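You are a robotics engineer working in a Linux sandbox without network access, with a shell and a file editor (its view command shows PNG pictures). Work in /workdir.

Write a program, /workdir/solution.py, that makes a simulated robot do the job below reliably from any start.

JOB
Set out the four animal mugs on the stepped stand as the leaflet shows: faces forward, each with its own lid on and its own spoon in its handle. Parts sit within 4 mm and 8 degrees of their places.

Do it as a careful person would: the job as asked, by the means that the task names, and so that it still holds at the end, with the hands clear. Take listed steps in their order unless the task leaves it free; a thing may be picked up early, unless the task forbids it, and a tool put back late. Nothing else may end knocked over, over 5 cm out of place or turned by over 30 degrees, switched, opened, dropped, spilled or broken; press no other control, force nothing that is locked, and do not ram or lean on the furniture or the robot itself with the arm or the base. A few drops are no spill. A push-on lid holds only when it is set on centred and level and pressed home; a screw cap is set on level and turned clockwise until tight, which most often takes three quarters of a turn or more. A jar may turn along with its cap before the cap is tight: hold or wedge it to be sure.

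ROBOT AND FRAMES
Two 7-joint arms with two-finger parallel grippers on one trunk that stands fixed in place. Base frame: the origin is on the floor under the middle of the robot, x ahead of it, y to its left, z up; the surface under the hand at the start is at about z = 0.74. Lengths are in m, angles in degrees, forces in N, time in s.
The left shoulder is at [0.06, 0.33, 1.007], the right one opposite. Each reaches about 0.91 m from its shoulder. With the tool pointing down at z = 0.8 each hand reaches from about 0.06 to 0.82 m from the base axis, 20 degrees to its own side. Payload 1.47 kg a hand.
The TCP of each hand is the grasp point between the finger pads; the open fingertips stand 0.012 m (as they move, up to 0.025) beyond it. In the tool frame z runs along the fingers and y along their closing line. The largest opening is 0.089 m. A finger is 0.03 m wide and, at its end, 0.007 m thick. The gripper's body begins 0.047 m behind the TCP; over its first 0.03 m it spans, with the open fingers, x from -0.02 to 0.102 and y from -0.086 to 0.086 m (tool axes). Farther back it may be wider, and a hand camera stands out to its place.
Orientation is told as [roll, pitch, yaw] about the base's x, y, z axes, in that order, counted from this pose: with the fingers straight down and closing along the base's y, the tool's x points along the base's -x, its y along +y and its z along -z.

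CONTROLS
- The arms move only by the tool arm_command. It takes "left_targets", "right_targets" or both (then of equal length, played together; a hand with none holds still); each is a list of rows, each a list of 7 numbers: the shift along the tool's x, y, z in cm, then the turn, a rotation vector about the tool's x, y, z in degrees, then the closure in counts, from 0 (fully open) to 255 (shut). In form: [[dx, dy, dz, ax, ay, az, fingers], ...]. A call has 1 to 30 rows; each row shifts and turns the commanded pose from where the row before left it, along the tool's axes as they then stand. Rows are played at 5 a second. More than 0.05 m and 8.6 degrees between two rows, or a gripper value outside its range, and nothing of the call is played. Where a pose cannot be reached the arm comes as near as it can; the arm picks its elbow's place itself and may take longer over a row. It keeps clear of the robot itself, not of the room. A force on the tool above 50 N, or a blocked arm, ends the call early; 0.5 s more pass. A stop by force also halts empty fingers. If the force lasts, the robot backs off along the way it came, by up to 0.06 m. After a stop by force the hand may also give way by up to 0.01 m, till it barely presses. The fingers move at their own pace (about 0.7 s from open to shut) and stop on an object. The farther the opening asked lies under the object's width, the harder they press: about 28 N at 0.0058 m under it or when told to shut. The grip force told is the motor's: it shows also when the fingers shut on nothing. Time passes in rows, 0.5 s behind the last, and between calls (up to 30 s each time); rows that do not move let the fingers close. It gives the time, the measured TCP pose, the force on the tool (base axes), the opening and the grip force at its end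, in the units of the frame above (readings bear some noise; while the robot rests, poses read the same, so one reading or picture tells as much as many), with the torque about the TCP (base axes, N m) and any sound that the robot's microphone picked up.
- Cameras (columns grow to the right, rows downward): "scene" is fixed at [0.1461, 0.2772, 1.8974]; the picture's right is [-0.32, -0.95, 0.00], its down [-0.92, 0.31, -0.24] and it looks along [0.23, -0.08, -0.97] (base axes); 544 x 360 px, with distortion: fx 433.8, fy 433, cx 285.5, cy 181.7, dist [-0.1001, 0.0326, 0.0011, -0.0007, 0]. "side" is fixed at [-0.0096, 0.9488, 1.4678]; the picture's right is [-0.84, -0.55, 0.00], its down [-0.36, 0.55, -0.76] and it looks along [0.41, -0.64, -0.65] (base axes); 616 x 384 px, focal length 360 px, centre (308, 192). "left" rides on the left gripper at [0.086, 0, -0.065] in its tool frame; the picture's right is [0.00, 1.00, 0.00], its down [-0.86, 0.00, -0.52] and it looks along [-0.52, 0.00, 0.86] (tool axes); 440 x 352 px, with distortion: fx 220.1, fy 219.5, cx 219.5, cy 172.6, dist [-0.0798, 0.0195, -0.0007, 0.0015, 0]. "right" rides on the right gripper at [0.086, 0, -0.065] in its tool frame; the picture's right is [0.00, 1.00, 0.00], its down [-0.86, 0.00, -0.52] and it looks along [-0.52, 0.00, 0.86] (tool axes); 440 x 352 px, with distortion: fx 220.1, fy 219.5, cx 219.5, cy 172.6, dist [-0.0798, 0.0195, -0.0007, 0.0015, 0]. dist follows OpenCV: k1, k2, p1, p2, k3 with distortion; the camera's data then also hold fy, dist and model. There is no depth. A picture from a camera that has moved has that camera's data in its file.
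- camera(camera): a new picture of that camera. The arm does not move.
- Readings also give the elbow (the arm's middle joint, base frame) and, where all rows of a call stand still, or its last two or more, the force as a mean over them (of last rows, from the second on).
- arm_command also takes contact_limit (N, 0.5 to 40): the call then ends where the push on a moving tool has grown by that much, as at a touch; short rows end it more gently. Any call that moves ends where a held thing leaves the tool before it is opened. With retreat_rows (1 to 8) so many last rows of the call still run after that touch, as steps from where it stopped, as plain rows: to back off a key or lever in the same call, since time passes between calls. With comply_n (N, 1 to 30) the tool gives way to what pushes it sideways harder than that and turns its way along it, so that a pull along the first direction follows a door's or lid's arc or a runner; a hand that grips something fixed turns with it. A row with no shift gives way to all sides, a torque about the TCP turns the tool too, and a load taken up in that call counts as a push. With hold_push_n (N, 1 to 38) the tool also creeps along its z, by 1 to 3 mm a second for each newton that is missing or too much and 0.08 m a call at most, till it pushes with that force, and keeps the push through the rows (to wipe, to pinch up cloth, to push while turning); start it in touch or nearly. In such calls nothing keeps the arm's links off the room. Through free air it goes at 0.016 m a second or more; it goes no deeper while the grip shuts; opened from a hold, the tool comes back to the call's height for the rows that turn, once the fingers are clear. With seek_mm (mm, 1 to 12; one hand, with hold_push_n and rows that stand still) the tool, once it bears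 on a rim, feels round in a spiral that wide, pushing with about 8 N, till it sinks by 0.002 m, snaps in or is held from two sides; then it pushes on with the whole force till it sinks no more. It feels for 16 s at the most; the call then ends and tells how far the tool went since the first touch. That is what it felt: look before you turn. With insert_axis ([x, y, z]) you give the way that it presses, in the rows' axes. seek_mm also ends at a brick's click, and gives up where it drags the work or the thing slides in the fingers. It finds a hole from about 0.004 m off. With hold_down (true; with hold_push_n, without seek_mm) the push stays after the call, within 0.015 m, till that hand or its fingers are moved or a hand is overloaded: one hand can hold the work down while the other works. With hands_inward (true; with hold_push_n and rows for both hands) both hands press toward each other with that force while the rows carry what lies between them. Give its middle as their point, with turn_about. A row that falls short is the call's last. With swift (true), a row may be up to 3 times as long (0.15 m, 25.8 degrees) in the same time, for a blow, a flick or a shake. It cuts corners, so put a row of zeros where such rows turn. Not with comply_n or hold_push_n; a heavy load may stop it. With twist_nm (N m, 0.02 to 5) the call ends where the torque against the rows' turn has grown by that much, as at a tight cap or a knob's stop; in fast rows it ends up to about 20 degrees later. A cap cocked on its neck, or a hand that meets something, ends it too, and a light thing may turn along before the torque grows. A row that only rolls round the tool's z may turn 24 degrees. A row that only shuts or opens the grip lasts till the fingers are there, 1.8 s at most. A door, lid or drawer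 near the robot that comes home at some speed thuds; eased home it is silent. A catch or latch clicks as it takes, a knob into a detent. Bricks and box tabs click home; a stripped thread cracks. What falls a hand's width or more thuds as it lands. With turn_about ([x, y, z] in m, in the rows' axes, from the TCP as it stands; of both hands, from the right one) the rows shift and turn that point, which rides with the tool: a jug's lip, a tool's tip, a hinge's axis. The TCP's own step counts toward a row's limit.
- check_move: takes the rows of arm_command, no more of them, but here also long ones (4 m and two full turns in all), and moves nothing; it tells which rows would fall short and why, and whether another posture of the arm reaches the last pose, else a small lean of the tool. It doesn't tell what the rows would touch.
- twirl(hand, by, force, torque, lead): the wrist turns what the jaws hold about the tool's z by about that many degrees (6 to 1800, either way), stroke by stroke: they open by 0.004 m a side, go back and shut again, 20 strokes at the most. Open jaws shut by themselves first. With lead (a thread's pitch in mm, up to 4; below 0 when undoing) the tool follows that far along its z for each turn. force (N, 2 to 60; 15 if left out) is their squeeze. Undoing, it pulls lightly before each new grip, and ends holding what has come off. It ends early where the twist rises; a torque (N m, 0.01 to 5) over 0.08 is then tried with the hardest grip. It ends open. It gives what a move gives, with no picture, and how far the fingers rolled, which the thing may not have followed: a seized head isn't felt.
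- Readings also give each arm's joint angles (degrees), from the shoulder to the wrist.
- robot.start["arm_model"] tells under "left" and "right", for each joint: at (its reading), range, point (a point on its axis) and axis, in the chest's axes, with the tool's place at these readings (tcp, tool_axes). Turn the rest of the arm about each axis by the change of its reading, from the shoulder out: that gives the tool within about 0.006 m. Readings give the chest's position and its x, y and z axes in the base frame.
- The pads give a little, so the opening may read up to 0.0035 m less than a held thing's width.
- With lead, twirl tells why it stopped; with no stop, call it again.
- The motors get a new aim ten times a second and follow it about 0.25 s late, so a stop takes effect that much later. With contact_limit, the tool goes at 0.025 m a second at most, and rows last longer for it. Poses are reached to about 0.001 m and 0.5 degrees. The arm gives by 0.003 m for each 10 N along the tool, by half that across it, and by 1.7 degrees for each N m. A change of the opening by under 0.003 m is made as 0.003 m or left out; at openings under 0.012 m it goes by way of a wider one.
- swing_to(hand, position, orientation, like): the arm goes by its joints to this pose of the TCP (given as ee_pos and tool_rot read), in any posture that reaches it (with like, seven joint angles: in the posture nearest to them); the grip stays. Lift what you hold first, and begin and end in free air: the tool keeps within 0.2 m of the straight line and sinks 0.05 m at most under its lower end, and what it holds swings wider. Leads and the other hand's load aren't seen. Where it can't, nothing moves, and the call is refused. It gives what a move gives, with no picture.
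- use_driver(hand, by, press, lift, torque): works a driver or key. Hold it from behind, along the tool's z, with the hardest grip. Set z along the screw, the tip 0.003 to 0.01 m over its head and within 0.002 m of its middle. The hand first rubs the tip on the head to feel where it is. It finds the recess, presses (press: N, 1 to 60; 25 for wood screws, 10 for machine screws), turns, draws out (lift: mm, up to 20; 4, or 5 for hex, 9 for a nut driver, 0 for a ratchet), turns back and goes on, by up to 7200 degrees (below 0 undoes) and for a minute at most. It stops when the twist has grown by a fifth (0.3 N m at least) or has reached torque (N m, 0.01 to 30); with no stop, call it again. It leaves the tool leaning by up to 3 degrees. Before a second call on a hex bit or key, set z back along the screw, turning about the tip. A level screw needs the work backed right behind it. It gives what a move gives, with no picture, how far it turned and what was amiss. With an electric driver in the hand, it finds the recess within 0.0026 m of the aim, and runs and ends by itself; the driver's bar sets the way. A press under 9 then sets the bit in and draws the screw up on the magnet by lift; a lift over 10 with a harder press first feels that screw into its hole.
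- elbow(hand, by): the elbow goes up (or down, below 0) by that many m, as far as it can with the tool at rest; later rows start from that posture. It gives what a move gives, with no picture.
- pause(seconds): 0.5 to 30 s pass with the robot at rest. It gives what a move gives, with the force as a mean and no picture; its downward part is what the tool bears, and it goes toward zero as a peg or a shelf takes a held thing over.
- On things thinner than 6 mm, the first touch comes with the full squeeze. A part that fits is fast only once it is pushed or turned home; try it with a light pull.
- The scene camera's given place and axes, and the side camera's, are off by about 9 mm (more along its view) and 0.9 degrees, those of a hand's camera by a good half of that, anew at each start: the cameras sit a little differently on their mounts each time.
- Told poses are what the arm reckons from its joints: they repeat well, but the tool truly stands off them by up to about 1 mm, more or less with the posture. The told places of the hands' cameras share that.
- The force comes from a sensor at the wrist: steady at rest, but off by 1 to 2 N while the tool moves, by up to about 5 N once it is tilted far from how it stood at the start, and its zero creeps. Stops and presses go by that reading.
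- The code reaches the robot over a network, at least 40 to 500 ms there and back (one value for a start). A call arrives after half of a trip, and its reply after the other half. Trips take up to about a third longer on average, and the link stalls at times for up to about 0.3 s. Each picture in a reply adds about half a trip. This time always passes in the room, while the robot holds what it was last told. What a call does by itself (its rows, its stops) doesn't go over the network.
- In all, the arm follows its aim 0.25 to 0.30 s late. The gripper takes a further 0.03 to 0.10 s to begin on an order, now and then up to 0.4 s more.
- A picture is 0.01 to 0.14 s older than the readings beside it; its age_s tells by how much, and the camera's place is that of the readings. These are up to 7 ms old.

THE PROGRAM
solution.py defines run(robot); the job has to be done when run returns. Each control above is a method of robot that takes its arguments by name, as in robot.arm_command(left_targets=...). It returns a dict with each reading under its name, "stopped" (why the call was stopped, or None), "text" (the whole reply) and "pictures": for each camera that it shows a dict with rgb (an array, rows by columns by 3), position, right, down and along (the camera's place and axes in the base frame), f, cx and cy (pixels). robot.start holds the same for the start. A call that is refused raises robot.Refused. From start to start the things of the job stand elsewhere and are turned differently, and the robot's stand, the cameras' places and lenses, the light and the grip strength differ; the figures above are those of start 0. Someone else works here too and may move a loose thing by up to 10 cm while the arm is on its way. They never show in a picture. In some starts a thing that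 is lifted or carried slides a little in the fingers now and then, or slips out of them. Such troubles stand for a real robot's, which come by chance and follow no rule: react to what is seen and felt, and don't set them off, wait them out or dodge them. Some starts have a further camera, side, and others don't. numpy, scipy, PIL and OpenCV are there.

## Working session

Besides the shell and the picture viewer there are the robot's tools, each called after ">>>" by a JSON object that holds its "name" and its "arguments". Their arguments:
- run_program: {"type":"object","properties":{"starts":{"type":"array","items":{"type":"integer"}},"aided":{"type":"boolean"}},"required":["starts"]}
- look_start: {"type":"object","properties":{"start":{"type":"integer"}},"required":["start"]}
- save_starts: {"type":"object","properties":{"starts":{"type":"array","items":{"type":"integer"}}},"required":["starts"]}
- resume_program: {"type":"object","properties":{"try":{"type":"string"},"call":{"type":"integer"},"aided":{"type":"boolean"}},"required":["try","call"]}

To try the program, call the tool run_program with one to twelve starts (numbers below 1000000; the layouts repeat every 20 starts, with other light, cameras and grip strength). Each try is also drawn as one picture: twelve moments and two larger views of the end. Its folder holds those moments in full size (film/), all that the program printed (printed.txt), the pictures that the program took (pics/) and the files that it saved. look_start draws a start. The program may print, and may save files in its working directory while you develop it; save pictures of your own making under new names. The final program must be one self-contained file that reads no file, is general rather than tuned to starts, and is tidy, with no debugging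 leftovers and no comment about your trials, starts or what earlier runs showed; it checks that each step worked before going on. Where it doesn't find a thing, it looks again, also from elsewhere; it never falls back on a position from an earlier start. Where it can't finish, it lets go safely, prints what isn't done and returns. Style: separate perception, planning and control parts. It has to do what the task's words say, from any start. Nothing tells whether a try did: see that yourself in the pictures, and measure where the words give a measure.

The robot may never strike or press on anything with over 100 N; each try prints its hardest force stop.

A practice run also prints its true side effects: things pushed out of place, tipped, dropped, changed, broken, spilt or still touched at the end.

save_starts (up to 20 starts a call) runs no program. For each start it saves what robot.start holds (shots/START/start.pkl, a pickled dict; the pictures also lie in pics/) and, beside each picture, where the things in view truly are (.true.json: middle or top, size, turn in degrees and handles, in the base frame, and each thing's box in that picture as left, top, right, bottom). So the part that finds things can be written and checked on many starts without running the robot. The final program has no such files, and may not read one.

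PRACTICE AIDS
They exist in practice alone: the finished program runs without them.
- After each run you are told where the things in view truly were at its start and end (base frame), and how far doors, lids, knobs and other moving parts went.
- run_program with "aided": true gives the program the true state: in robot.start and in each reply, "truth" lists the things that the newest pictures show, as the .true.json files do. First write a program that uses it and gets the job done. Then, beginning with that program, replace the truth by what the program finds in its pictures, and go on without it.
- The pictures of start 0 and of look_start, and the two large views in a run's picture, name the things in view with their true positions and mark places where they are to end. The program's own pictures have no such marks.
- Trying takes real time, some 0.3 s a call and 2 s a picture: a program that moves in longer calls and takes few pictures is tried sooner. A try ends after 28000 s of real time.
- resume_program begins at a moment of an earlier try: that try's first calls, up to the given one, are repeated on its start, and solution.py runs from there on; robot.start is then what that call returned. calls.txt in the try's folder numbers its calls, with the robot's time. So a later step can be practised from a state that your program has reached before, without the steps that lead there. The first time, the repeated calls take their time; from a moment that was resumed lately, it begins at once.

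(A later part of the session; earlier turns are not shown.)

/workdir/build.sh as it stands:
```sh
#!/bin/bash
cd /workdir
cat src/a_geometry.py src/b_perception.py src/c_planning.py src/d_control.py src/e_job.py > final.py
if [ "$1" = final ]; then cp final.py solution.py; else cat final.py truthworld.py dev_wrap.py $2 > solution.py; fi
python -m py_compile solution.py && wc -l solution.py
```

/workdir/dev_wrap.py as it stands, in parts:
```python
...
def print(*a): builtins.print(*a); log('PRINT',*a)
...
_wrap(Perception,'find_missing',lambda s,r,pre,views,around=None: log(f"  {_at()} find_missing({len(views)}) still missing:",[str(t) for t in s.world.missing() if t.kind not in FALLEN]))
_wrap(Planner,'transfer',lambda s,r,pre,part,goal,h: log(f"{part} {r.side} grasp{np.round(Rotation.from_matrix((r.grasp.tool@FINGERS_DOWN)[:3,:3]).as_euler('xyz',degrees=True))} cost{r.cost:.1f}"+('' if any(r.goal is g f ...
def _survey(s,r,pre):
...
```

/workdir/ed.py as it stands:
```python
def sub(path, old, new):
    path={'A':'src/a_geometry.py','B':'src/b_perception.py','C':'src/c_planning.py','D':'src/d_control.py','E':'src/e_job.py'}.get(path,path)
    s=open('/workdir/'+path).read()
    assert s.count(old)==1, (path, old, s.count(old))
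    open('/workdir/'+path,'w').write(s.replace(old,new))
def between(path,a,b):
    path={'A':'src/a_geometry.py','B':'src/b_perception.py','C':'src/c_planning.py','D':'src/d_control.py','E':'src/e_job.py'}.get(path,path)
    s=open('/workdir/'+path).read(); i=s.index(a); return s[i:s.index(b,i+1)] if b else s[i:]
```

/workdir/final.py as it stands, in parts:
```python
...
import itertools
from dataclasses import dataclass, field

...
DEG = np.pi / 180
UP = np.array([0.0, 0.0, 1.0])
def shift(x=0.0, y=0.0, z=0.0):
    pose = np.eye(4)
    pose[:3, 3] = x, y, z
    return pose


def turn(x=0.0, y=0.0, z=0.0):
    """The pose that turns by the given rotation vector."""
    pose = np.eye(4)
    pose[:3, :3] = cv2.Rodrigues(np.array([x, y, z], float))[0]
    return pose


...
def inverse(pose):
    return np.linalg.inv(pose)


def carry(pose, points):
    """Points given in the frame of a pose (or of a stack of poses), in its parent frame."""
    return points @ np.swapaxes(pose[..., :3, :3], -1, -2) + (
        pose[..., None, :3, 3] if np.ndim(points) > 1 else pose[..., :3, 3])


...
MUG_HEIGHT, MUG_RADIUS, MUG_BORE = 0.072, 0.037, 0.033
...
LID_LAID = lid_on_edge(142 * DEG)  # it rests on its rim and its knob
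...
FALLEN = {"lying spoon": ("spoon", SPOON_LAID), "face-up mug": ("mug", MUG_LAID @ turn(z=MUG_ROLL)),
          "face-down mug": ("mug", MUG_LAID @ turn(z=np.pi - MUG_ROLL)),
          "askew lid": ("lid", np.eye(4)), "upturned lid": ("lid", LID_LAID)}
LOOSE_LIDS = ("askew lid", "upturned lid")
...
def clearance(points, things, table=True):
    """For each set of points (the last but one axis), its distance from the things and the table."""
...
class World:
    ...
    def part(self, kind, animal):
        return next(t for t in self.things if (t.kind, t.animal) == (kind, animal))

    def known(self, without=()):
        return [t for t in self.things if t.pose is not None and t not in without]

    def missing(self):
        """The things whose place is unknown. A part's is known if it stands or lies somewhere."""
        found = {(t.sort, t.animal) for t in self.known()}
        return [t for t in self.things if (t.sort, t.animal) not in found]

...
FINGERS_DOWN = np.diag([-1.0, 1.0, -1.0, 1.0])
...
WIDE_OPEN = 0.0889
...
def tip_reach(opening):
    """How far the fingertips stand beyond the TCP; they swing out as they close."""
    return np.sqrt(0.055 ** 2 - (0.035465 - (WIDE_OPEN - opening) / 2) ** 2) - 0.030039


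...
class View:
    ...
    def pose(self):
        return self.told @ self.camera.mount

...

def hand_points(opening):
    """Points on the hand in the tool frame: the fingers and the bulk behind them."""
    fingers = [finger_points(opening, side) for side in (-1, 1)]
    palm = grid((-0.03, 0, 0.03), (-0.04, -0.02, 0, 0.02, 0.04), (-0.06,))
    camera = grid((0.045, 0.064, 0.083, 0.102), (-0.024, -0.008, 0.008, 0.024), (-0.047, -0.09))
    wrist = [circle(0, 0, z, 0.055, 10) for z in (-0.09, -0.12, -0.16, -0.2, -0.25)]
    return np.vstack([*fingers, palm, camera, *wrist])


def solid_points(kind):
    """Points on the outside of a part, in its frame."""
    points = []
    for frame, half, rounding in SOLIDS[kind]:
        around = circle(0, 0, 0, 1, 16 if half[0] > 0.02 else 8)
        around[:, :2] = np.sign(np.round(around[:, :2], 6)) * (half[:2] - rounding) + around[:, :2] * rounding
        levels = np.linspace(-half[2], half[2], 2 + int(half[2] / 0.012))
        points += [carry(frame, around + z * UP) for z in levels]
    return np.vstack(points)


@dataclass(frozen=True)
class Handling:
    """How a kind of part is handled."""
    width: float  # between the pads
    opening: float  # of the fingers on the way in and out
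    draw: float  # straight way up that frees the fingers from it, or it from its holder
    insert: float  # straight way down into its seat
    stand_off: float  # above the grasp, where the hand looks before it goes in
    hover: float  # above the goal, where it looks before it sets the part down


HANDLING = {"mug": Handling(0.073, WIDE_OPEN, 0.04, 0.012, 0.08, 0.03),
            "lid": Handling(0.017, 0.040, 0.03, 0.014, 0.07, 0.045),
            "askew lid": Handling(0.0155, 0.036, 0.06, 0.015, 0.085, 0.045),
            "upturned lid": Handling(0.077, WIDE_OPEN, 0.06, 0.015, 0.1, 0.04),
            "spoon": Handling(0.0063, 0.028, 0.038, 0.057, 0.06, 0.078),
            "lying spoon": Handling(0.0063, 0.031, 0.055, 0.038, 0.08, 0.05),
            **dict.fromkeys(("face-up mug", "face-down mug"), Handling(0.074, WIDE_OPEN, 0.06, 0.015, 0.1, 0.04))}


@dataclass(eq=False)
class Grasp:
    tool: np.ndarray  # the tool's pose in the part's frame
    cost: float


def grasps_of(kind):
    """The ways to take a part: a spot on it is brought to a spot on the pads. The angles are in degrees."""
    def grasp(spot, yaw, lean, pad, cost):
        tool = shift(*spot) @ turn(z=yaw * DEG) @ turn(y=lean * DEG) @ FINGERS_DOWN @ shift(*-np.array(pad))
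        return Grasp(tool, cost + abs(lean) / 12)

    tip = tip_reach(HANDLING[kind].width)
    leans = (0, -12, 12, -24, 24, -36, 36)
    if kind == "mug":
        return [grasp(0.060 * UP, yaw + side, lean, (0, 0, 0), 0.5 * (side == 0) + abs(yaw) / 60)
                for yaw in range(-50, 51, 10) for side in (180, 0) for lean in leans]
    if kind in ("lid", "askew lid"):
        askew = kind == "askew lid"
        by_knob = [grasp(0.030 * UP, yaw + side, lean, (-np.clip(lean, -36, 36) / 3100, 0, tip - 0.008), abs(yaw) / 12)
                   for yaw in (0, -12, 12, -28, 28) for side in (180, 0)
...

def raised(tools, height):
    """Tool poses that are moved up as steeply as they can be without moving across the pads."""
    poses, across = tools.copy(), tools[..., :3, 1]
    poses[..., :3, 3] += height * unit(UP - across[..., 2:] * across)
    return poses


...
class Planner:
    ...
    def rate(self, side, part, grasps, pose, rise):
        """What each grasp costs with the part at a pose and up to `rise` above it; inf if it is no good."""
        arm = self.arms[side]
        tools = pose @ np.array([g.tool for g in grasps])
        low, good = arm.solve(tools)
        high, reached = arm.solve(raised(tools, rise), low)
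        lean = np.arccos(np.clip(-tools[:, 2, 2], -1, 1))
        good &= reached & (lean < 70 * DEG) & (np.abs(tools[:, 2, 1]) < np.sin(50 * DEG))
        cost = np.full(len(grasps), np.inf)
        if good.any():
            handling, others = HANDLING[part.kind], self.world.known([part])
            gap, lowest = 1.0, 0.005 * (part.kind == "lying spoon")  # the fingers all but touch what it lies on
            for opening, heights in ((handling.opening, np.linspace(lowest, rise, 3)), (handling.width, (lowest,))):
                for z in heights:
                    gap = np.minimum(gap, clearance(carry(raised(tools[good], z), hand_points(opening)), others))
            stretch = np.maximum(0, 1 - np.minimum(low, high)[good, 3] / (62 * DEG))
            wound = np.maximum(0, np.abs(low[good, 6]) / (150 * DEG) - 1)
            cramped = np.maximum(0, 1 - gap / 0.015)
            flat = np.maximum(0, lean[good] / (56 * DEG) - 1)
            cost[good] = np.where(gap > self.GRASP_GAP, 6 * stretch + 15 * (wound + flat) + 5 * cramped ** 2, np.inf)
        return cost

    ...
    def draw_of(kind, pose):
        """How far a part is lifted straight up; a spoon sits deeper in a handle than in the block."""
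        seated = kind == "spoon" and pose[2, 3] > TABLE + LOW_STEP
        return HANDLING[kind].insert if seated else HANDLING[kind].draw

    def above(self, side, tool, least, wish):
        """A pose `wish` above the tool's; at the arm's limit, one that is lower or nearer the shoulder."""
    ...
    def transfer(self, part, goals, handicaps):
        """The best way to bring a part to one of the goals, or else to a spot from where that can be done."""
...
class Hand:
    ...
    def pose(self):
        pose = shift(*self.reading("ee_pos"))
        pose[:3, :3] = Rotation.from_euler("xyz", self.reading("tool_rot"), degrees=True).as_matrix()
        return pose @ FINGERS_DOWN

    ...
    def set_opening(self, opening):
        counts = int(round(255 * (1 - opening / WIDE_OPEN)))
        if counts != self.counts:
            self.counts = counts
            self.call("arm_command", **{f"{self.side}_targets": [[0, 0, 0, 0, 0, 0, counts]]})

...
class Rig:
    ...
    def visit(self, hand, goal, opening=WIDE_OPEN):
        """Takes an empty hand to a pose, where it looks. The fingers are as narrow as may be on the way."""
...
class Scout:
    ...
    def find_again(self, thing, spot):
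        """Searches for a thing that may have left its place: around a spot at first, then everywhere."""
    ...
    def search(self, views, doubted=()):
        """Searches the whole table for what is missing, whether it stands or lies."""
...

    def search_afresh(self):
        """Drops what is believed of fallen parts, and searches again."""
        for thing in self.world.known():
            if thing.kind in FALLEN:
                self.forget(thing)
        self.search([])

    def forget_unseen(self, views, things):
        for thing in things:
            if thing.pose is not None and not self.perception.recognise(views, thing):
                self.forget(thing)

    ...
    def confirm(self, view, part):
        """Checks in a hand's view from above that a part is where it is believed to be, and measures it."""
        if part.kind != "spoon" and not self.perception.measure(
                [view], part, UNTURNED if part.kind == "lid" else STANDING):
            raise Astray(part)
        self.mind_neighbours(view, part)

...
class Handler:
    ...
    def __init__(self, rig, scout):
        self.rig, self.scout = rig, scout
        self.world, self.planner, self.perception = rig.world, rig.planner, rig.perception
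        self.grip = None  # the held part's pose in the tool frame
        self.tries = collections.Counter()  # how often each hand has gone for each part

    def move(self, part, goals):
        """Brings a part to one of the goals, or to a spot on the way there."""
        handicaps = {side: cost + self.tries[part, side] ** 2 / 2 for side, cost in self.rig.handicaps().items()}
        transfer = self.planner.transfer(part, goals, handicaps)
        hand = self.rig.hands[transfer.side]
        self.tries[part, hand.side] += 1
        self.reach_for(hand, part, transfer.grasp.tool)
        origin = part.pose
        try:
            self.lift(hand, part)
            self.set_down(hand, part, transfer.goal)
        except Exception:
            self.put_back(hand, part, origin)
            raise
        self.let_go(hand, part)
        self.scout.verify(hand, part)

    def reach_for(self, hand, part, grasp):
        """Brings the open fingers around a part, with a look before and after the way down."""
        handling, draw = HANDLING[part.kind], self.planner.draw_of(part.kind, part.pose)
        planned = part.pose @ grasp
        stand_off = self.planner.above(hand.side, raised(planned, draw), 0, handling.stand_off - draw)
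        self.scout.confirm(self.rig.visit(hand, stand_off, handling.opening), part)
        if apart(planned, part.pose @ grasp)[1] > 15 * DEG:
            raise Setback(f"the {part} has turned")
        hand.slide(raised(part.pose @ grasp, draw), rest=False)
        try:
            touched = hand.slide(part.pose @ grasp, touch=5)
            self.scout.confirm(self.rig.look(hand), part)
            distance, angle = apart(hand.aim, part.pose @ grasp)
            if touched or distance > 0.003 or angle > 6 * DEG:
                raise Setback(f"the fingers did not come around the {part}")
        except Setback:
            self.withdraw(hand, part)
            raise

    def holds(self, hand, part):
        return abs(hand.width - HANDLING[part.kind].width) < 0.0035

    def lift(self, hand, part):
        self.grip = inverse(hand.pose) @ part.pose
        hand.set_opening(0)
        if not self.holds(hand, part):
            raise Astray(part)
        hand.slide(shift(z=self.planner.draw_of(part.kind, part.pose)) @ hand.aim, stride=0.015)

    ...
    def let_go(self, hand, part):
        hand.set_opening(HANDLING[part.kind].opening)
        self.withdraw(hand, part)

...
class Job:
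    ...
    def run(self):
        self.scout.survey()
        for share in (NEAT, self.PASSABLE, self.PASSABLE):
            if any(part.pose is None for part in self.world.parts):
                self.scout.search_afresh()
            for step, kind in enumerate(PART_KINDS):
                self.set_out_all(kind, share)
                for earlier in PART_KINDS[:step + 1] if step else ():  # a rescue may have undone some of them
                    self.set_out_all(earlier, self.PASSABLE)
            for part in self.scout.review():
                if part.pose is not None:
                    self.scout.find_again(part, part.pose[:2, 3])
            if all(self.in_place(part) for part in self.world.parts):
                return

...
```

>>> {"name": "run_program", "arguments": {"starts": [402,401,405,406,407], "aided": true}}

```text
start 402: the program ran to its end; ended at 1085 s after 664 calls; force stops 0; side effects: none; picture: runs/041_start402/film.png
truly, at the start (base frame, m): stepped mug stand middle [0.377, 0.2, 0.773], turned -92.0 degrees; bunny mug middle [0.307, 0.455, 0.776], turned -7.0 degrees; bunny lid middle [0.403, -0.236, 0.762], turned -95.0 degrees; pink china spoon middle [0.546, -0.092, 0.803], turned -82.0 degrees; frog mug middle [0.455, 0.688, 0.776], turned -66.0 degrees; frog lid middle [0.28, -0.033, 0.758], turned -92.0 degrees; green china spoon middle [0.56, -0.195, 0.803], turned -82.0 degrees; fox mug middle [0.452, 0.469, 0.776], turned -110.0 degrees; fox lid middle [0.39, -0.125, 0.758], turned -117.0 degrees; orange china spoon middle [0.553, -0.144, 0.803], turned -82.0 degrees; koala mug middle [0.301, 0.628, 0.776], turned 108.0 degrees; koala lid middle [0.581, 0.08, 0.758], turned -161.0 degrees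; grey china spoon middle [0.539, -0.041, 0.803], turned -82.0 degrees; mug display leaflet middle [0.765, 0.182, 0.873], turned -90.0 degrees; spoon block middle [0.551, -0.118, 0.758], turned -82.0 degrees
truly, at the end (base frame, m): stepped mug stand middle [0.377, 0.2, 0.773], turned -92.0 degrees; bunny mug middle [0.438, 0.275, 0.838], turned -92.0 degrees; bunny lid middle [0.44, 0.292, 0.889], turned -93.0 degrees; pink china spoon middle [0.436, 0.229, 0.877], turned -93.0 degrees; frog mug middle [0.435, 0.118, 0.838], turned -92.0 degrees; frog lid middle [0.436, 0.136, 0.885], turned -93.0 degrees; green china spoon middle [0.433, 0.072, 0.877], turned -92.0 degrees; fox mug middle [0.324, 0.279, 0.8], turned -92.0 degrees; fox lid middle [0.324, 0.297, 0.847], turned -91.0 degrees; orange china spoon middle [0.322, 0.233, 0.839], turned -92.0 degrees; koala mug middle [0.32, 0.123, 0.8], turned -92.0 degrees; koala lid middle [0.321, 0.141, 0.847], turned -93.0 degrees; grey china spoon middle [0.318, 0.076, 0.839], turned -93.0 degrees; red glass pane middle [0.355, -0.645, 0.794], turned -90.0 degrees; red glass pane middle [0.355, -0.725, 0.794], turned -90.0 degrees; teal glass pane middle [0.455, -0.645, 0.794], turned -90.0 degrees
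All parts are in their places.

start 401: the program ran to its end; ended at 1150 s after 764 calls; force stops 0; side effects: none; picture: runs/041_start401/film.png
truly, at the start (base frame, m): stepped mug stand middle [0.403, 0.19, 0.773], turned 4.0 degrees; bunny mug middle [0.291, 0.486, 0.776], turned -119.0 degrees; bunny lid middle [0.393, -0.208, 0.762], turned 0.0 degrees; pink china spoon middle [0.488, -0.04, 0.803], turned -93.0 degrees; frog mug middle [0.511, 0.625, 0.776], turned -161.0 degrees; frog lid middle [0.267, -0.025, 0.758], turned -90.0 degrees; green china spoon middle [0.483, -0.144, 0.803], turned -93.0 degrees; fox mug middle [0.547, 0.44, 0.776], turned 109.0 degrees; fox lid middle [0.579, -0.038, 0.758], turned -3.0 degrees; orange china spoon middle [0.485, -0.092, 0.803], turned -93.0 degrees; koala mug middle [0.315, 0.669, 0.776], turned -174.0 degrees; koala lid middle [0.386, -0.018, 0.758], turned -90.0 degrees; grey china spoon middle [0.491, 0.012, 0.803], turned -93.0 degrees; spoon block middle [0.488, -0.066, 0.758], turned -93.0 degrees; mug display leaflet middle [0.737, 0.11, 0.873], turned -90.0 degrees
truly, at the end (base frame, m): stepped mug stand middle [0.403, 0.19, 0.773], turned 4.0 degrees; bunny mug middle [0.321, 0.245, 0.838], turned 4.0 degrees; bunny lid middle [0.302, 0.244, 0.889], turned 4.0 degrees; pink china spoon middle [0.367, 0.248, 0.877], turned 5.0 degrees; frog mug middle [0.475, 0.255, 0.838], turned 3.0 degrees; frog lid middle [0.459, 0.254, 0.885], turned 2.0 degrees; green china spoon middle [0.521, 0.257, 0.877], turned 4.0 degrees; fox mug middle [0.33, 0.131, 0.8], turned 3.0 degrees; fox lid middle [0.313, 0.13, 0.847], turned 3.0 degrees; orange china spoon middle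 [0.376, 0.133, 0.839], turned 5.0 degrees; koala mug middle [0.486, 0.143, 0.8], turned 6.0 degrees; koala lid middle [0.469, 0.141, 0.847], turned 4.0 degrees; grey china spoon middle [0.533, 0.148, 0.839], turned 4.0 degrees; red glass pane middle [0.355, -0.645, 0.794], turned -90.0 degrees; red glass pane middle [0.355, -0.725, 0.794], turned -90.0 degrees; teal glass pane middle [0.455, -0.645, 0.794], turned -90.0 degrees
All parts are in their places.

start 405: the program ran to its end; ended at 741 s after 458 calls; force stops 0; side effects: none; picture: runs/041_start405/film.png
truly, at the start (base frame, m): stepped mug stand middle [0.526, 0.309, 0.773], turned -174.0 degrees; bunny mug middle [0.454, 0.548, 0.776], turned -26.0 degrees; bunny lid middle [0.562, -0.203, 0.762], turned -110.0 degrees; pink china spoon middle [0.543, 0.067, 0.803], turned -90.0 degrees; frog mug middle [0.523, 0.761, 0.776], turned 151.0 degrees; frog lid middle [0.447, 0.069, 0.758], turned -158.0 degrees; green china spoon middle [0.544, -0.037, 0.803], turned -90.0 degrees; fox mug middle [0.623, 0.543, 0.776], turned -55.0 degrees; fox lid middle [0.394, -0.068, 0.758], turned -20.0 degrees; orange china spoon middle [0.544, 0.015, 0.803], turned -90.0 degrees; koala mug middle [0.376, 0.715, 0.776], turned -116.0 degrees; koala lid middle [0.697, 0.049, 0.758], turned 91.0 degrees; grey china spoon middle [0.543, 0.119, 0.803], turned -90.0 degrees; spoon block middle [0.545, 0.041, 0.758], turned -90.0 degrees
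truly, at the end (base frame, m): stepped mug stand middle [0.526, 0.309, 0.773], turned -174.0 degrees; bunny mug middle [0.61, 0.258, 0.838], turned -174.0 degrees; bunny lid middle [0.626, 0.26, 0.889], turned -174.0 degrees; pink china spoon middle [0.564, 0.252, 0.877], turned -175.0 degrees; frog mug middle [0.456, 0.241, 0.838], turned -174.0 degrees; frog lid middle [0.474, 0.242, 0.885], turned -174.0 degrees; green china spoon middle [0.409, 0.236, 0.877], turned -174.0 degrees; fox mug middle [0.598, 0.372, 0.8], turned -174.0 degrees; fox lid middle [0.617, 0.374, 0.847], turned -174.0 degrees; orange china spoon middle [0.552, 0.368, 0.839], turned -174.0 degrees; koala mug middle [0.443, 0.355, 0.8], turned -174.0 degrees; koala lid middle [0.461, 0.357, 0.847], turned -173.0 degrees; grey china spoon middle [0.396, 0.35, 0.839], turned -174.0 degrees; red glass pane middle [0.455, -0.625, 0.794], turned -90.0 degrees; red glass pane middle [0.455, -0.705, 0.794], turned -90.0 degrees; red glass pane middle [0.455, -0.545, 0.794], turned -90.0 degrees
All parts are in their places.

start 406: the program ran to its end; ended at 1326 s after 867 calls; force stops 0; side effects: none; picture: runs/041_start406/film.png
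truly, at the start (base frame, m): stepped mug stand middle [0.562, 0.244, 0.773], turned -11.0 degrees; bunny mug middle [0.381, 0.515, 0.776], turned -110.0 degrees; bunny lid middle [0.497, -0.113, 0.762], turned -130.0 degrees; pink china spoon middle [0.649, -0.028, 0.803], turned -99.0 degrees; frog mug middle [0.656, 0.609, 0.776], turned -148.0 degrees; frog lid middle [0.371, 0.031, 0.758], turned -89.0 degrees; green china spoon middle [0.633, -0.131, 0.803], turned -99.0 degrees; fox mug middle [0.53, 0.547, 0.776], turned -85.0 degrees; fox lid middle [0.376, -0.085, 0.758], turned -69.0 degrees; orange china spoon middle [0.641, -0.079, 0.803], turned -99.0 degrees; koala mug middle [0.445, 0.712, 0.776], turned -36.0 degrees; koala lid middle [0.541, 0.024, 0.758], turned -98.0 degrees; grey china spoon middle [0.658, 0.023, 0.803], turned -99.0 degrees; spoon block middle [0.647, -0.054, 0.758], turned -99.0 degrees
truly, at the end (base frame, m): stepped mug stand middle [0.562, 0.244, 0.773], turned -11.0 degrees; bunny mug middle [0.498, 0.318, 0.838], turned -11.0 degrees; bunny lid middle [0.481, 0.321, 0.889], turned -11.0 degrees; pink china spoon middle [0.544, 0.309, 0.877], turned -11.0 degrees; frog mug middle [0.65, 0.289, 0.838], turned -12.0 degrees; frog lid middle [0.633, 0.292, 0.885], turned -12.0 degrees; green china spoon middle [0.695, 0.28, 0.877], turned -12.0 degrees; fox mug middle [0.475, 0.204, 0.8], turned -11.0 degrees; fox lid middle [0.501, 0.089, 0.758], turned 60.0 degrees; orange china spoon middle [0.52, 0.196, 0.839], turned -12.0 degrees; koala mug middle [0.628, 0.175, 0.8], turned -12.0 degrees; koala lid middle [0.612, 0.179, 0.847], turned -12.0 degrees; grey china spoon middle [0.674, 0.166, 0.839], turned -12.0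 degrees; red glass pane middle [0.455, -0.675, 0.794], turned -90.0 degrees; red glass pane middle [0.455, -0.595, 0.794], turned -90.0 degrees; red glass pane middle [0.455, -0.755, 0.794], turned -90.0 degrees
Not in place: the fox lid (not found)

start 407: the program ran to its end; ended at 868 s after 515 calls; force stops 0; side effects: none; picture: runs/041_start407/film.png
truly, at the start (base frame, m): stepped mug stand middle [0.435, 0.26, 0.773], turned -90.0 degrees; bunny mug middle [0.379, 0.482, 0.776], turned -179.0 degrees; bunny lid middle [0.437, -0.074, 0.762], turned -92.0 degrees; pink china spoon middle [0.55, -0.018, 0.803], turned -77.0 degrees; frog mug middle [0.556, 0.62, 0.776], turned 83.0 degrees; frog lid middle [0.328, 0.014, 0.758], turned -4.0 degrees; green china spoon middle [0.574, -0.12, 0.803], turned -77.0 degrees; fox mug middle [0.552, 0.485, 0.776], turned -23.0 degrees; fox lid middle [0.331, -0.107, 0.758], turned 164.0 degrees; orange china spoon middle [0.562, -0.069, 0.803], turned -77.0 degrees; koala mug middle [0.392, 0.649, 0.776], turned 159.0 degrees; koala lid middle [0.443, 0.028, 0.758], turned -79.0 degrees; grey china spoon middle [0.538, 0.032, 0.803], turned -77.0 degrees; spoon block middle [0.557, -0.043, 0.758], turned -77.0 degrees; mug display leaflet middle [0.778, 0.199, 0.873], turned -92.0 degrees
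truly, at the end (base frame, m): stepped mug stand middle [0.435, 0.26, 0.773], turned -90.0 degrees; bunny mug middle [0.496, 0.338, 0.838], turned -90.0 degrees; bunny lid middle [0.496, 0.355, 0.889], turned -90.0 degrees; pink china spoon middle [0.496, 0.291, 0.877], turned -90.0 degrees; frog mug middle [0.495, 0.182, 0.838], turned -91.0 degrees; frog lid middle [0.495, 0.199, 0.885], turned -91.0 degrees; green china spoon middle [0.494, 0.136, 0.877], turned -90.0 degrees; fox mug middle [0.38, 0.338, 0.8], turned -90.0 degrees; fox lid middle [0.38, 0.355, 0.847], turned -90.0 degrees; orange china spoon middle [0.38, 0.292, 0.839], turned -90.0 degrees; koala mug middle [0.381, 0.182, 0.8], turned -90.0 degrees; koala lid middle [0.381, 0.2, 0.847], turned -91.0 degrees; grey china spoon middle [0.38, 0.136, 0.839], turned -91.0 degrees; red glass pane middle [0.405, -0.675, 0.794], turned -90.0 degrees; red glass pane middle [0.405, -0.595, 0.794], turned -90.0 degrees; red glass pane middle [0.405, -0.755, 0.794], turned -90.0 degrees
All parts are in their places.
```

```bash
cd /workdir && for s in 402 401 405 406 407; do echo == $s; grep -E "SLIP|LANDED|FIND|SETBACK|STOP|not level|askew lid (left|right)|upturned lid (left|right)|RELAY|Error" runs/041_start$s/dev.txt | sed 's/  */ /g' | cut -c1-150 | uniq; done
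```

```text
== 402
 SETBACK move n80 p19: the frog mug is not where it was
 n89 p21 FIND_AGAIN frog mug d[69.9 -5.2 0. -0. -0. 0.1] err[-0.1 -0.8 -0. 0.6]
SLIP frog lid n203 p47 [410.5 77.9 967.9]
 SETBACK move n211 p47: the frog lid is not where it was
 n219 p49 FIND_AGAIN frog lid d[ -33.7 33. -0. -0. -0. -131.7] err[ 0.5 -0.8 0. -180. ]
LANDED [('frog lid', [0.314, 0.001, 0.758], 0)]
SLIP bunny lid n273 p60 [483.7 215.7 981.3]
 SETBACK move n281 p60: the bunny lid is not where it was
 n289 p62 FIND_AGAIN bunny lid d[-457.7 44.8 62. -0. 0. -178.4] err[ 1.1 -0.7 0. -180. ]
LANDED [('bunny lid', [0.484, 0.217, 0.824], 0)]
== 401
 SETBACK move n81 p19: the frog mug is not where it was
 n89 p21 FIND_AGAIN frog mug d[ 36.6 -78.3 0. 0. 0. -1. ] err[ 1.1 0.4 -0. 0.1]
SLIP frog lid n196 p45 [414.7 109.3 916.7]
 SETBACK move n203 p45: the frog lid is not where it was
 n231 p53 FIND_LOOSE frog lid at[388. 72. 776.] frog upturned lid dc[-1.7 0.7 -0.9] tilt136/136
 n231 p53 FIND_AGAIN frog lid OTHER WAY UP
LANDED [('frog lid', [0.402, 0.058, 0.762], 136)]
 SETBACK move n231 p53: no way to take the frog upturned lid
 SETBACK move n333 p74: no way to take the frog upturned lid
 SETBACK move n457 p102: the bunny mug is not where it was
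 n464 p104 FIND_AGAIN bunny mug d[ 0. 0. 0. -0. 0. 0.] err[-2. -0.8 -0. 0.6]
 SETBACK move n545 p121: no way to take the frog upturned lid
frog upturned lid left grasp[ 0. 0. 90.] cost7.1 RELAY t 849.6
 SETBACK move n594 p130: the frog lid is not where it was
 n622 p138 FIND_LOOSE frog lid at[428. 616. 768.] frog upturned lid dc[-0.3 -0.2 -0.2] tilt142/143
 n622 p138 FIND_AGAIN frog lid OTHER WAY UP
frog upturned lid left grasp[-0. 38. 90.] cost5.0 t 935.1
 SETBACK move n642 p142: the frog lid is not where it was
 n651 p144 FIND_AGAIN frog lid d err[ -1. -1.3 0. 179.7]
 STOP 670 frog_lid:move/set_down stopped (left hand): the held thing left the tool; the commanded pose is now the measured one
 SETBACK move n675 p148: the frog lid is not where it was
 n685 p150 FIND_AGAIN frog lid d[ 125.6 -167.4 -0. 0. 0. 22.6] err[-1.5 0.3 -0. 0.3]
== 405
 SETBACK move n172 p41: the frog lid is not where it was
 n180 p43 FIND_AGAIN frog lid d[ 45.6 -67.6 0. 0. 0. 172. ] err[ 0.4 0.6 -0. 178.8]
== 406
SLIP frog lid n188 p44 [610.4 229.6 949.9]
 SETBACK move n194 p44: the frog lid is not where it was
 n222 p52 FIND_LOOSE frog lid at[652. 208. 840.] frog askew lid dc[ 1. 0.3 -0.2] tilt44/44
 n222 p52 FIND_AGAIN frog lid OTHER WAY UP
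LANDED [('frog lid', [0.65, 0.226, 0.837], 44)]
 SETBACK move n222 p52: no way to take the frog askew lid
 n254 p60 FAIL not level frog lid err[1. 0.5 3. 3.1] TILT8
 n257 p61 FAIL not level frog lid err[0.8 0.7 3. 3.3] TILT8
 n260 p62 FAIL not level frog lid err[1.1 0.6 3. 3.1] TILT8
 n273 p66 FIND_LOOSE frog lid at[628. 192. 792.] frog askew lid dc[ 0.3 -0.4 0.6] tilt8/8
 n273 p66 FIND_AGAIN frog askew lid d[ -10.3 -17.2 -57. -50.1 -52.6 -147.4] dc[ 0.3 -0.4 0.6] tilt8/8
frog askew lid left grasp[ 0. 0. 180.] cost1.0 t 426.6
 SETBACK move n293 p70: the frog lid is not where it was
 n302 p72 FIND_AGAIN frog lid d err[ 0.5 -0.2 -0. 179.8]
SLIP fox lid n392 p90 [461.1 173.8 911. ]
 SETBACK move n398 p90: the fox lid is not where it was
 n426 p98 FIND_LOOSE fox lid at[764. 144. 784.] no
 n439 p102 FIND_LOOSE fox lid at[492. 112. 776.] fox upturned lid dc[-0.3 0.5 -0.1] tilt142/143
 n439 p102 FIND_AGAIN fox lid OTHER WAY UP
LANDED [('fox lid', [0.501, 0.089, 0.758], 143)]
 SETBACK move n439 p102: no way to take the fox upturned lid
 SETBACK move n496 p114: no way to take the fox upturned lid
 SETBACK move n612 p142: no way to take the fox upturned lid
 n734 p170 FIND_LOOSE fox lid at[457.6 207.6 848. ] no
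 n857 p198 FIND_LOOSE fox lid at[457.6 207.6 848. ] no
== 407
SLIP frog lid n182 p41 [ 488.9 179.6 1002.4]
 SETBACK move n189 p41: the frog lid is not where it was
 n216 p49 FIND_LOOSE frog lid at[468. 160. 880.] frog askew lid dc[-0. 0.5 0.8] tilt1/0
 n216 p49 FIND_AGAIN frog lid OTHER WAY UP
LANDED [('frog lid', [0.489, 0.179, 0.892], 0)]
frog askew lid left grasp[ 0. 0. 180.] cost0.0 t 370.3
 SETBACK move n238 p53: the frog lid is not where it was
 n248 p55 FIND_AGAIN frog lid d err[ 1.1 0. -0. 179.4]
```

```bash
cd /workdir && cp -r src old/src_v9a && python - <<'E'
from ed import *
sub('C',between('C','def hand_points(','def solid_points'),'''@functools.lru_cache(maxsize=16)
'''+between('C','def hand_points(','def solid_points'))
sub('C',between('C','@dataclass(frozen=True)\nclass Handling','def raised('),'''@dataclass(frozen=True)
class Handling:
    """How a kind of part is handled."""
    draw: float  # straight way up that frees the fingers from it, or it from its holder
    insert: float  # straight way down into its seat
    stand_off: float  # above the grasp, where the hand looks before it goes in
    hover: float  # above the goal, where it looks before it sets the part down


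HANDLING = {"mug": Handling(0.04, 0.012, 0.08, 0.03), "lid": Handling(0.03, 0.014, 0.07, 0.045),
            "spoon": Handling(0.038, 0.057, 0.06, 0.078), "lying spoon": Handling(0.055, 0.038, 0.08, 0.05),
            **dict.fromkeys(("face-up mug", "face-down mug", *LOOSE_LIDS), Handling(0.06, 0.015, 0.1, 0.04))}


@dataclass(frozen=True, eq=False)
class Grasp:
    tool: np.ndarray  # the tool's pose in the part's frame
    width: float  # between the pads
    opening: float  # of the fingers on the way in and out
    cost: float


def pinch(spot, yaw, lean, pad, depth, width, opening, cost):
    """The grasp that brings a spot of a part so far across the pads and up from their tips; angles in degrees."""
    tool = shift(*spot) @ turn(z=yaw * DEG) @ turn(y=lean * DEG) @ FINGERS_DOWN
    return Grasp(tool @ shift(-pad, 0, depth - tip_reach(width)), width, opening, cost + abs(lean) / 12)


def face_pinches(ways):
    """Grasps of a lid by its top and its underside, from the given sides."""
    width = 0.0155
    return [Grasp(turn(z=way * DEG) @ shift(0.023, 0, 0.007) @ turn(y=-90 * DEG) @ turn(z=side * DEG)
                  @ shift(z=-tip_reach(width)), width, 0.036, 3 + abs(way % 180 - 90) / 40)
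            for way in ways for side in (90, -90)]


def righting_pinches(height, holds, width):
    """Grasps across a lying part. To stand it up, the hand leans toward its top and grips with the pads' corners."""
    halfway = 42  # from this lean, it leans about as far to the other side at the end
    return [pinch((0, y, height), 90 * side, lean * side, -0.005 * side * np.sign(lean), 0.009, width, WIDE_OPEN,
                  (abs(lean - halfway) - abs(lean)) / 12) for side in (1, -1) for y, lean in holds]


def grasps_of(kind):
    """The ways to take a part."""
    leans = (0, -12, 12, -24, 24, -36, 36)
    if kind == "mug":
        return [pinch(0.060 * UP, yaw + side, lean, 0, 0.018, 0.073, WIDE_OPEN, 0.5 * (side == 0) + abs(yaw) / 60)
                for yaw in range(-50, 51, 10) for side in (180, 0) for lean in leans]
    if kind in ("lid", "askew lid"):
        askew = kind == "askew lid"
        by_knob = [pinch(0.030 * UP, yaw + side, lean, -np.clip(lean, -36, 36) / 3100, 0.008, 0.017, 0.04, abs(yaw) / 12)
                   for yaw in (0, -12, 12, -28, 28) for side in (180, 0) for lean in leans + (-50, 50, -64, 64) * askew]
        return by_knob + face_pinches([*range(50, 131, 10), *range(230, 311, 10)]) * askew
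    if kind == "upturned lid":
        across = righting_pinches(0.025, [(0, lean) for lean in (-20, 0, 28, 38, 48, 58)], 0.077)
        spun = [replace(hold, tool=turn(z=spin * DEG) @ inverse(LID_LAID) @ hold.tool, cost=hold.cost + abs(spin) / 10)
                for spin in (0, -30, 30, -60, 60, 90) for hold in across]
        return [replace(hold, tool=LID_LAID @ hold.tool) for hold in spun + face_pinches(range(250, 291, 10))]
    if kind == "spoon":
        hiding = 6  # from this lean on, the fingers hide ever more of the stem from the camera
        return [pinch(0.095 * UP, side, lean, 0, 0.012, 0.0063, 0.028, 0.3 * (side == 180) + max(0, lean / hiding - 1))
                for side in (180, 0) for lean in leans + (-6, 6, -18, 18, -30, 30, -44, 44)]
    if kind == "lying spoon":
        holds = ((0, 0), (-0.02, 0), (-0.04, 0), (0.01, 24), (0.01, 36), (0.01, 45))
        return [pinch((0, y, 0.0033), 90 * side, lean * side, -0.0135 * side * (lean > 0), 0.0018, 0.0063, 0.031,
                      -lean / 12) for side in (1, -1) for y, lean in holds]
    holds = ((-0.01, -20), (-0.01, 0), (0, 0), (0.007, 34), (0.007, 45), (0.007, 56))
    return righting_pinches(MUG_RADIUS, holds, 0.074)


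''')
sub('C',between('C','            handling, others = HANDLING[part.kind], self.world.known([part])','            stretch ='),'''            others, chosen = self.world.known([part]), list(itertools.compress(grasps, good))
            opened, shut = np.swapaxes([(hand_points(g.opening), hand_points(g.width)) for g in chosen], 0, 1)
            lowest = 0.005 * (part.kind == "lying spoon")  # the fingers all but touch what it lies on
            stages = [(shut, lowest)] + [(opened, z) for z in np.linspace(lowest, rise, 3)]
            gap = np.min([clearance(carry(raised(tools[good], z), points), others) for points, z in stages], axis=0)
''')
sub('C',"(np.abs(tools[:, 2, 1]) < np.sin(50 * DEG))","(np.abs(tools[:, 2, 1]) < np.sin(56 * DEG))")
sub('A',"from dataclasses import dataclass, field","from dataclasses import dataclass, field, replace")
sub('E',"        self.grip = None  # the held part's pose in the tool frame\n","        self.grasp = None  # the one in use\n        self.grip = None  # the held part's pose in the tool frame\n")
sub('E',"""        hand = self.rig.hands[transfer.side]
        self.tries[part, hand.side] += 1
        self.reach_for(hand, part, transfer.grasp.tool)
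""","""        hand, self.grasp = self.rig.hands[transfer.side], transfer.grasp
        self.tries[part, hand.side] += 1
        self.reach_for(hand, part)
""")
sub('E',"    def reach_for(self, hand, part, grasp):","    def reach_for(self, hand, part):")
sub('E',"""        handling, draw = HANDLING[part.kind], self.planner.draw_of(part.kind, part.pose)
        planned = part.pose @ grasp
        stand_off = self.planner.above(hand.side, raised(planned, draw), 0, handling.stand_off - draw)
        self.scout.confirm(self.rig.visit(hand, stand_off, handling.opening), part)
""","""        grasp, draw = self.grasp.tool, self.planner.draw_of(part.kind, part.pose)
        planned = part.pose @ grasp
        stand_off = self.planner.above(hand.side, raised(planned, draw), 0, HANDLING[part.kind].stand_off - draw)
        self.scout.confirm(self.rig.visit(hand, stand_off, self.grasp.opening), part)
""")
sub('E',"""    def holds(self, hand, part):
        return abs(hand.width - HANDLING[part.kind].width) < 0.0035""","""    def holds(self, hand):
        return abs(hand.width - self.grasp.width) < 0.0035""")
s=open('src/e_job.py').read().replace("self.holds(hand, part)","self.holds(hand)").replace("hand.set_opening(HANDLING[part.kind].opening)","hand.set_opening(self.grasp.opening)"); open('src/e_job.py','w').write(s)
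sub('E',between('E','    def search_afresh','    def forget_unseen'),'''    def search_afresh(self):
        """Finds the fallen parts anew, and searches again for those that are missing."""
        for thing in self.world.known():
            if thing.kind in FALLEN:
                spot, thing.pose = thing.pose[:2, 3], None
                self.find_again(thing, spot)
        if set(self.world.missing()).intersection(self.world.parts):
            self.search([])

''')
sub('E',"""            if any(part.pose is None for part in self.world.parts):
                self.scout.search_afresh()
""","""            self.scout.search_afresh()
""")
E
./build.sh dev dev_slip.py; awk 'length>120' final.py; grep -n "HANDLING\|\.width" final.py | grep -v "hand.width" | cut -c1-150
cat > t_x.py <<'E'
import numpy as np
def load(d):
    g={}; exec(''.join(open(f'{d}/{f}.py').read() for f in ('a_geometry','b_perception','c_planning')),g); return g
import sys; sys.modules.setdefault('builtins',__import__('builtins'))
o=load('old/src_v9a'); n=load('src')
print(o['tip_reach'](0.073))
for k in o['HANDLING']:
    a=o['grasps_of'](k); b=n['grasps_of'](k); m=min(len(a),len(b))
    print(k,len(a),len(b),max(np.abs(x.tool-y.tool).max() for x,y in zip(a,b)).round(5),max(abs(x.cost-y.cost) for x,y in zip(a,b)),{(g.width,g.opening) for g in b})
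E
python t_x.py
```

```text
2478 solution.py
        by_knob = [pinch(0.030 * UP, yaw + side, lean, -np.clip(lean, -36, 36) / 3100, 0.008, 0.017, 0.04, abs(yaw) / 12)
1373:HANDLING = {"mug": Handling(0.04, 0.012, 0.08, 0.03), "lid": Handling(0.03, 0.014, 0.07, 0.045),
1503:            opened, shut = np.swapaxes([(hand_points(g.opening), hand_points(g.width)) for g in chosen], 0, 1)
1518:        return self.rate(side, part, grasps, pose, max(HANDLING[part.kind].insert, HANDLING[part.kind].draw))
1524:        return HANDLING[kind].insert if seated else HANDLING[kind].draw
2086:        stand_off = self.planner.above(hand.side, raised(planned, draw), 0, HANDLING[part.kind].stand_off - draw)
2123:        handling, base = HANDLING[part.kind], self.world.support(part, goal)
2157:        touched = (hand.slide(shift(z=HANDLING[part.kind].insert) @ aim, stride=0.005, touch=4)
2193:        handling = HANDLING[part.kind]
0.017583733804350212
mug 154 154 0.00042 0.0 {(0.073, 0.0889)}
lid 70 70 0.0 0.0 {(0.017, 0.04)}
askew lid 146 146 1e-05 0.0 {(0.0155, 0.036), (0.017, 0.04)}
upturned lid 72 82 0.0 0.0 {(0.077, 0.0889), (0.0155, 0.036)}
spoon 30 30 0.0 0.0 {(0.0063, 0.028)}
lying spoon 12 12 0.0 0.0 {(0.0063, 0.031)}
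face-up mug 12 12 0.0 0.0 {(0.074, 0.0889)}
face-down mug 12 12 0.0 0.0 {(0.074, 0.0889)}
```

```bash
cd /workdir && python - <<'E'
from ed import *
sub('C',"lean, 0, 0.018, 0.073, WIDE_OPEN, 0.5 * (side == 0) + abs(yaw) / 60)","lean, 0, 0.0176, 0.073, WIDE_OPEN, 0.5 * (side == 0) + abs(yaw) / 60)")
sub('C',between('C','    if kind in ("lid", "askew lid"):\n        askew','    if kind == "upturned lid":\n        across'),'''    if kind in ("lid", "askew lid"):
        askew = kind == "askew lid"
        holds = [(lean, -np.clip(lean, -36, 36) / 3100) for lean in leans + (-50, 50, -64, 64) * askew]
        by_knob = [pinch(0.030 * UP, yaw + side, lean, pad, 0.008, 0.017, 0.040, abs(yaw) / 12)
                   for yaw in (0, -12, 12, -28, 28) for side in (180, 0) for lean, pad in holds]
        return by_knob + face_pinches([*range(50, 131, 10), *range(230, 311, 10)]) * askew
''')
sub('dev_wrap.py',"cost{r.cost:.1f}\"","w{r.grasp.width} cost{r.cost:.1f}\"")
E
./build.sh dev dev_slip.py; awk 'length>120' final.py; python t_x.py | head -5; cat > rec.sh <<'E'
for d in runs/$1*; do echo == $d; grep -E "SLIP|LANDED|FIND|SETBACK|STOP|not level|(askew lid|upturned lid|lying spoon|face-[a-z]+ mug) (left|right)|RELAY|Error|PRINT" $d/dev.txt | sed 's/  */ /g' | cut -c1-150 | uniq; done
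E
```

```text
2479 solution.py
0.017583733804350212
mug 154 154 2e-05 0.0 {(0.073, 0.0889)}
lid 70 70 0.0 0.0 {(0.017, 0.04)}
askew lid 146 146 1e-05 0.0 {(0.0155, 0.036), (0.017, 0.04)}
upturned lid 72 82 0.0 0.0 {(0.077, 0.0889), (0.0155, 0.036)}
```

>>> {"name": "run_program", "arguments": {"starts": [406,401], "aided": true}}

```text
start 406: the program ran to its end; ended at 1617 s after 1189 calls; force stops 0; side effects: none; picture: runs/042_start406/film.png
truly, at the start (base frame, m): stepped mug stand middle [0.562, 0.244, 0.773], turned -11.0 degrees; bunny mug middle [0.381, 0.515, 0.776], turned -110.0 degrees; bunny lid middle [0.497, -0.113, 0.762], turned -130.0 degrees; pink china spoon middle [0.649, -0.028, 0.803], turned -99.0 degrees; frog mug middle [0.656, 0.609, 0.776], turned -148.0 degrees; frog lid middle [0.371, 0.031, 0.758], turned -89.0 degrees; green china spoon middle [0.633, -0.131, 0.803], turned -99.0 degrees; fox mug middle [0.53, 0.547, 0.776], turned -85.0 degrees; fox lid middle [0.376, -0.085, 0.758], turned -69.0 degrees; orange china spoon middle [0.641, -0.079, 0.803], turned -99.0 degrees; koala mug middle [0.445, 0.712, 0.776], turned -36.0 degrees; koala lid middle [0.541, 0.024, 0.758], turned -98.0 degrees; grey china spoon middle [0.658, 0.023, 0.803], turned -99.0 degrees; spoon block middle [0.647, -0.054, 0.758], turned -99.0 degrees
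truly, at the end (base frame, m): stepped mug stand middle [0.562, 0.244, 0.773], turned -11.0 degrees; bunny mug middle [0.498, 0.317, 0.838], turned -11.0 degrees; bunny lid middle [0.48, 0.32, 0.889], turned -10.0 degrees; pink china spoon middle [0.545, 0.309, 0.877], turned -11.0 degrees; frog mug middle [0.65, 0.287, 0.838], turned -12.0 degrees; frog lid middle [0.633, 0.29, 0.885], turned -12.0 degrees; green china spoon middle [0.696, 0.277, 0.877], turned -12.0 degrees; fox mug middle [0.476, 0.204, 0.8], turned -12.0 degrees; fox lid middle [0.458, 0.208, 0.847], turned -10.0 degrees; orange china spoon middle [0.521, 0.195, 0.839], turned -11.0 degrees; koala mug middle [0.628, 0.175, 0.8], turned -11.0 degrees; koala lid middle [0.61, 0.178, 0.847], turned -11.0 degrees; grey china spoon middle [0.673, 0.165, 0.839], turned -12.0 degrees; red glass pane middle [0.455, -0.675, 0.794], turned -90.0 degrees; red glass pane middle [0.455, -0.595, 0.794], turned -90.0 degrees; red glass pane middle [0.455, -0.755, 0.794], turned -90.0 degrees
All parts are in their places.

start 401: the program ran to its end; ended at 763 s after 518 calls; force stops 0; side effects: none; picture: runs/042_start401/film.png
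truly, at the start (base frame, m): stepped mug stand middle [0.403, 0.19, 0.773], turned 4.0 degrees; bunny mug middle [0.291, 0.486, 0.776], turned -119.0 degrees; bunny lid middle [0.393, -0.208, 0.762], turned 0.0 degrees; pink china spoon middle [0.488, -0.04, 0.803], turned -93.0 degrees; frog mug middle [0.511, 0.625, 0.776], turned -161.0 degrees; frog lid middle [0.267, -0.025, 0.758], turned -90.0 degrees; green china spoon middle [0.483, -0.144, 0.803], turned -93.0 degrees; fox mug middle [0.547, 0.44, 0.776], turned 109.0 degrees; fox lid middle [0.579, -0.038, 0.758], turned -3.0 degrees; orange china spoon middle [0.485, -0.092, 0.803], turned -93.0 degrees; koala mug middle [0.315, 0.669, 0.776], turned -174.0 degrees; koala lid middle [0.386, -0.018, 0.758], turned -90.0 degrees; grey china spoon middle [0.491, 0.012, 0.803], turned -93.0 degrees; spoon block middle [0.488, -0.066, 0.758], turned -93.0 degrees; mug display leaflet middle [0.737, 0.11, 0.873], turned -90.0 degrees
truly, at the end (base frame, m): stepped mug stand middle [0.403, 0.19, 0.773], turned 4.0 degrees; bunny mug middle [0.32, 0.244, 0.838], turned 5.0 degrees; bunny lid middle [0.303, 0.243, 0.889], turned 5.0 degrees; pink china spoon middle [0.366, 0.248, 0.877], turned 5.0 degrees; frog mug middle [0.475, 0.256, 0.838], turned 4.0 degrees; frog lid middle [0.458, 0.255, 0.885], turned 3.0 degrees; green china spoon middle [0.521, 0.259, 0.877], turned 4.0 degrees; fox mug middle [0.33, 0.129, 0.8], turned 5.0 degrees; fox lid middle [0.314, 0.129, 0.847], turned 3.0 degrees; orange china spoon middle [0.376, 0.134, 0.839], turned 4.0 degrees; koala mug middle [0.484, 0.141, 0.8], turned 4.0 degrees; koala lid middle [0.467, 0.14, 0.847], turned 4.0 degrees; grey china spoon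 middle [0.531, 0.145, 0.839], turned 4.0 degrees; red glass pane middle [0.355, -0.645, 0.794], turned -90.0 degrees; red glass pane middle [0.355, -0.725, 0.794], turned -90.0 degrees; teal glass pane middle [0.455, -0.645, 0.794], turned -90.0 degrees
All parts are in their places.
```

```bash
cd /workdir && bash rec.sh 042
```

```text
== runs/042_start401
SLIP frog lid n185 p42 [415.8 109.8 917.2]
 SETBACK move n192 p42: the frog lid is not where it was
 n221 p50 FIND_LOOSE frog lid at[348. -24. 760.] frog askew lid dc[-2.7 0.5 0. ] tilt30/27
 n221 p50 FIND_AGAIN frog lid OTHER WAY UP
LANDED [('frog lid', [0.344, -0.025, 0.77], 27)]
frog askew lid left grasp[ 0. 0. 180.] w0.017 cost0.0 t 331.7
 SETBACK move n243 p54: the frog lid is not where it was
 n253 p56 FIND_AGAIN frog lid d err[ 0.7 0.9 0. -158.9]
 SETBACK move n501 p112: the bunny mug is not where it was
 n508 p114 FIND_AGAIN bunny mug d[ 0. 0. 0. 0. -0. -0.] err[-1.5 -0.8 -0. -0.1]
PRINT All parts are in their places.
== runs/042_start406
 SETBACK study n165 p39: the frog lid is not where it was
 n172 p41 FIND_AGAIN frog lid d[ 2.6 -76.9 -0. -0. 0. 1.7] err[ 0.1 0.5 0. 179. ]
SLIP frog lid n193 p45 [619.2 237.5 970.1]
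 SETBACK move n200 p45: the frog lid is not where it was
 n228 p53 FIND_LOOSE frog lid at[540. 216. 784.] frog askew lid dc[ 0.4 -0.8 0.4] tilt31/30
 n228 p53 FIND_AGAIN frog lid OTHER WAY UP
LANDED [('frog lid', [0.549, 0.215, 0.794], 30)]
 SETBACK move n228 p53: no way to take the frog askew lid
 n260 p61 FIND_AGAIN frog askew lid d[ 0.1 0.3 0.5 1.1 0.4 -0.1] dc[ 0.5 -1. 0.9] tilt31/30
 SETBACK move n260 p61: no way to take the frog askew lid
 n291 p69 FIND_AGAIN frog askew lid d[-0.3 0.6 -0.2 0.5 0.2 -0.5] dc[ 0.1 -0.9 0.7] tilt31/30
frog askew lid left grasp[ 0. 0. 180.] w0.017 cost0.0 t 443.3
 SETBACK move n314 p73: the frog lid is not where it was
 n324 p75 FIND_AGAIN frog lid d err[ -0.4 -0.4 -0. -179.8]
 SETBACK move n377 p87: the frog lid does not go into its seat
 SETBACK move n422 p97: the frog lid does not go into its seat
 SETBACK move n467 p107: the frog lid does not go into its seat
 SETBACK move n598 p135: the frog lid does not go into its seat
 SETBACK move n642 p145: the frog lid does not go into its seat
 STOP 650 frog_lid:move/lift stopped in row 5 (left hand): the held thing left the tool; the commanded pose is now the measured one
 SETBACK move n655 p147: the frog lid is not where it was
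 n665 p149 FIND_AGAIN frog lid d[ 0.1 -0.6 -0. -0. 0. 1. ] err[ 0.1 -0.5 0. 1.2]
 SETBACK move n717 p161: the frog lid does not go into its seat
 SETBACK move n761 p171: the frog lid does not go into its seat
 SETBACK move n805 p181: the frog lid does not go into its seat
SLIP koala lid n829 p185 [608.3 157. 960.9]
 SETBACK move n836 p185: the koala lid is not where it was
 n864 p193 FIND_LOOSE koala lid at[516. 104. 776.] koala upturned lid dc[-0.5 0.5 -0.3] tilt142/143
 n864 p193 FIND_AGAIN koala lid OTHER WAY UP
LANDED [('koala lid', [0.525, 0.106, 0.767], 143)]
koala upturned lid right grasp[-54. -12. 16.] w0.0155 cost7.2 t 1166.6
 SETBACK move n890 p197: the koala lid is not where it was
 n900 p199 FIND_AGAIN koala lid d err[ 0.5 0.4 -0. 179.5]
PRINT All parts are in their places.
```

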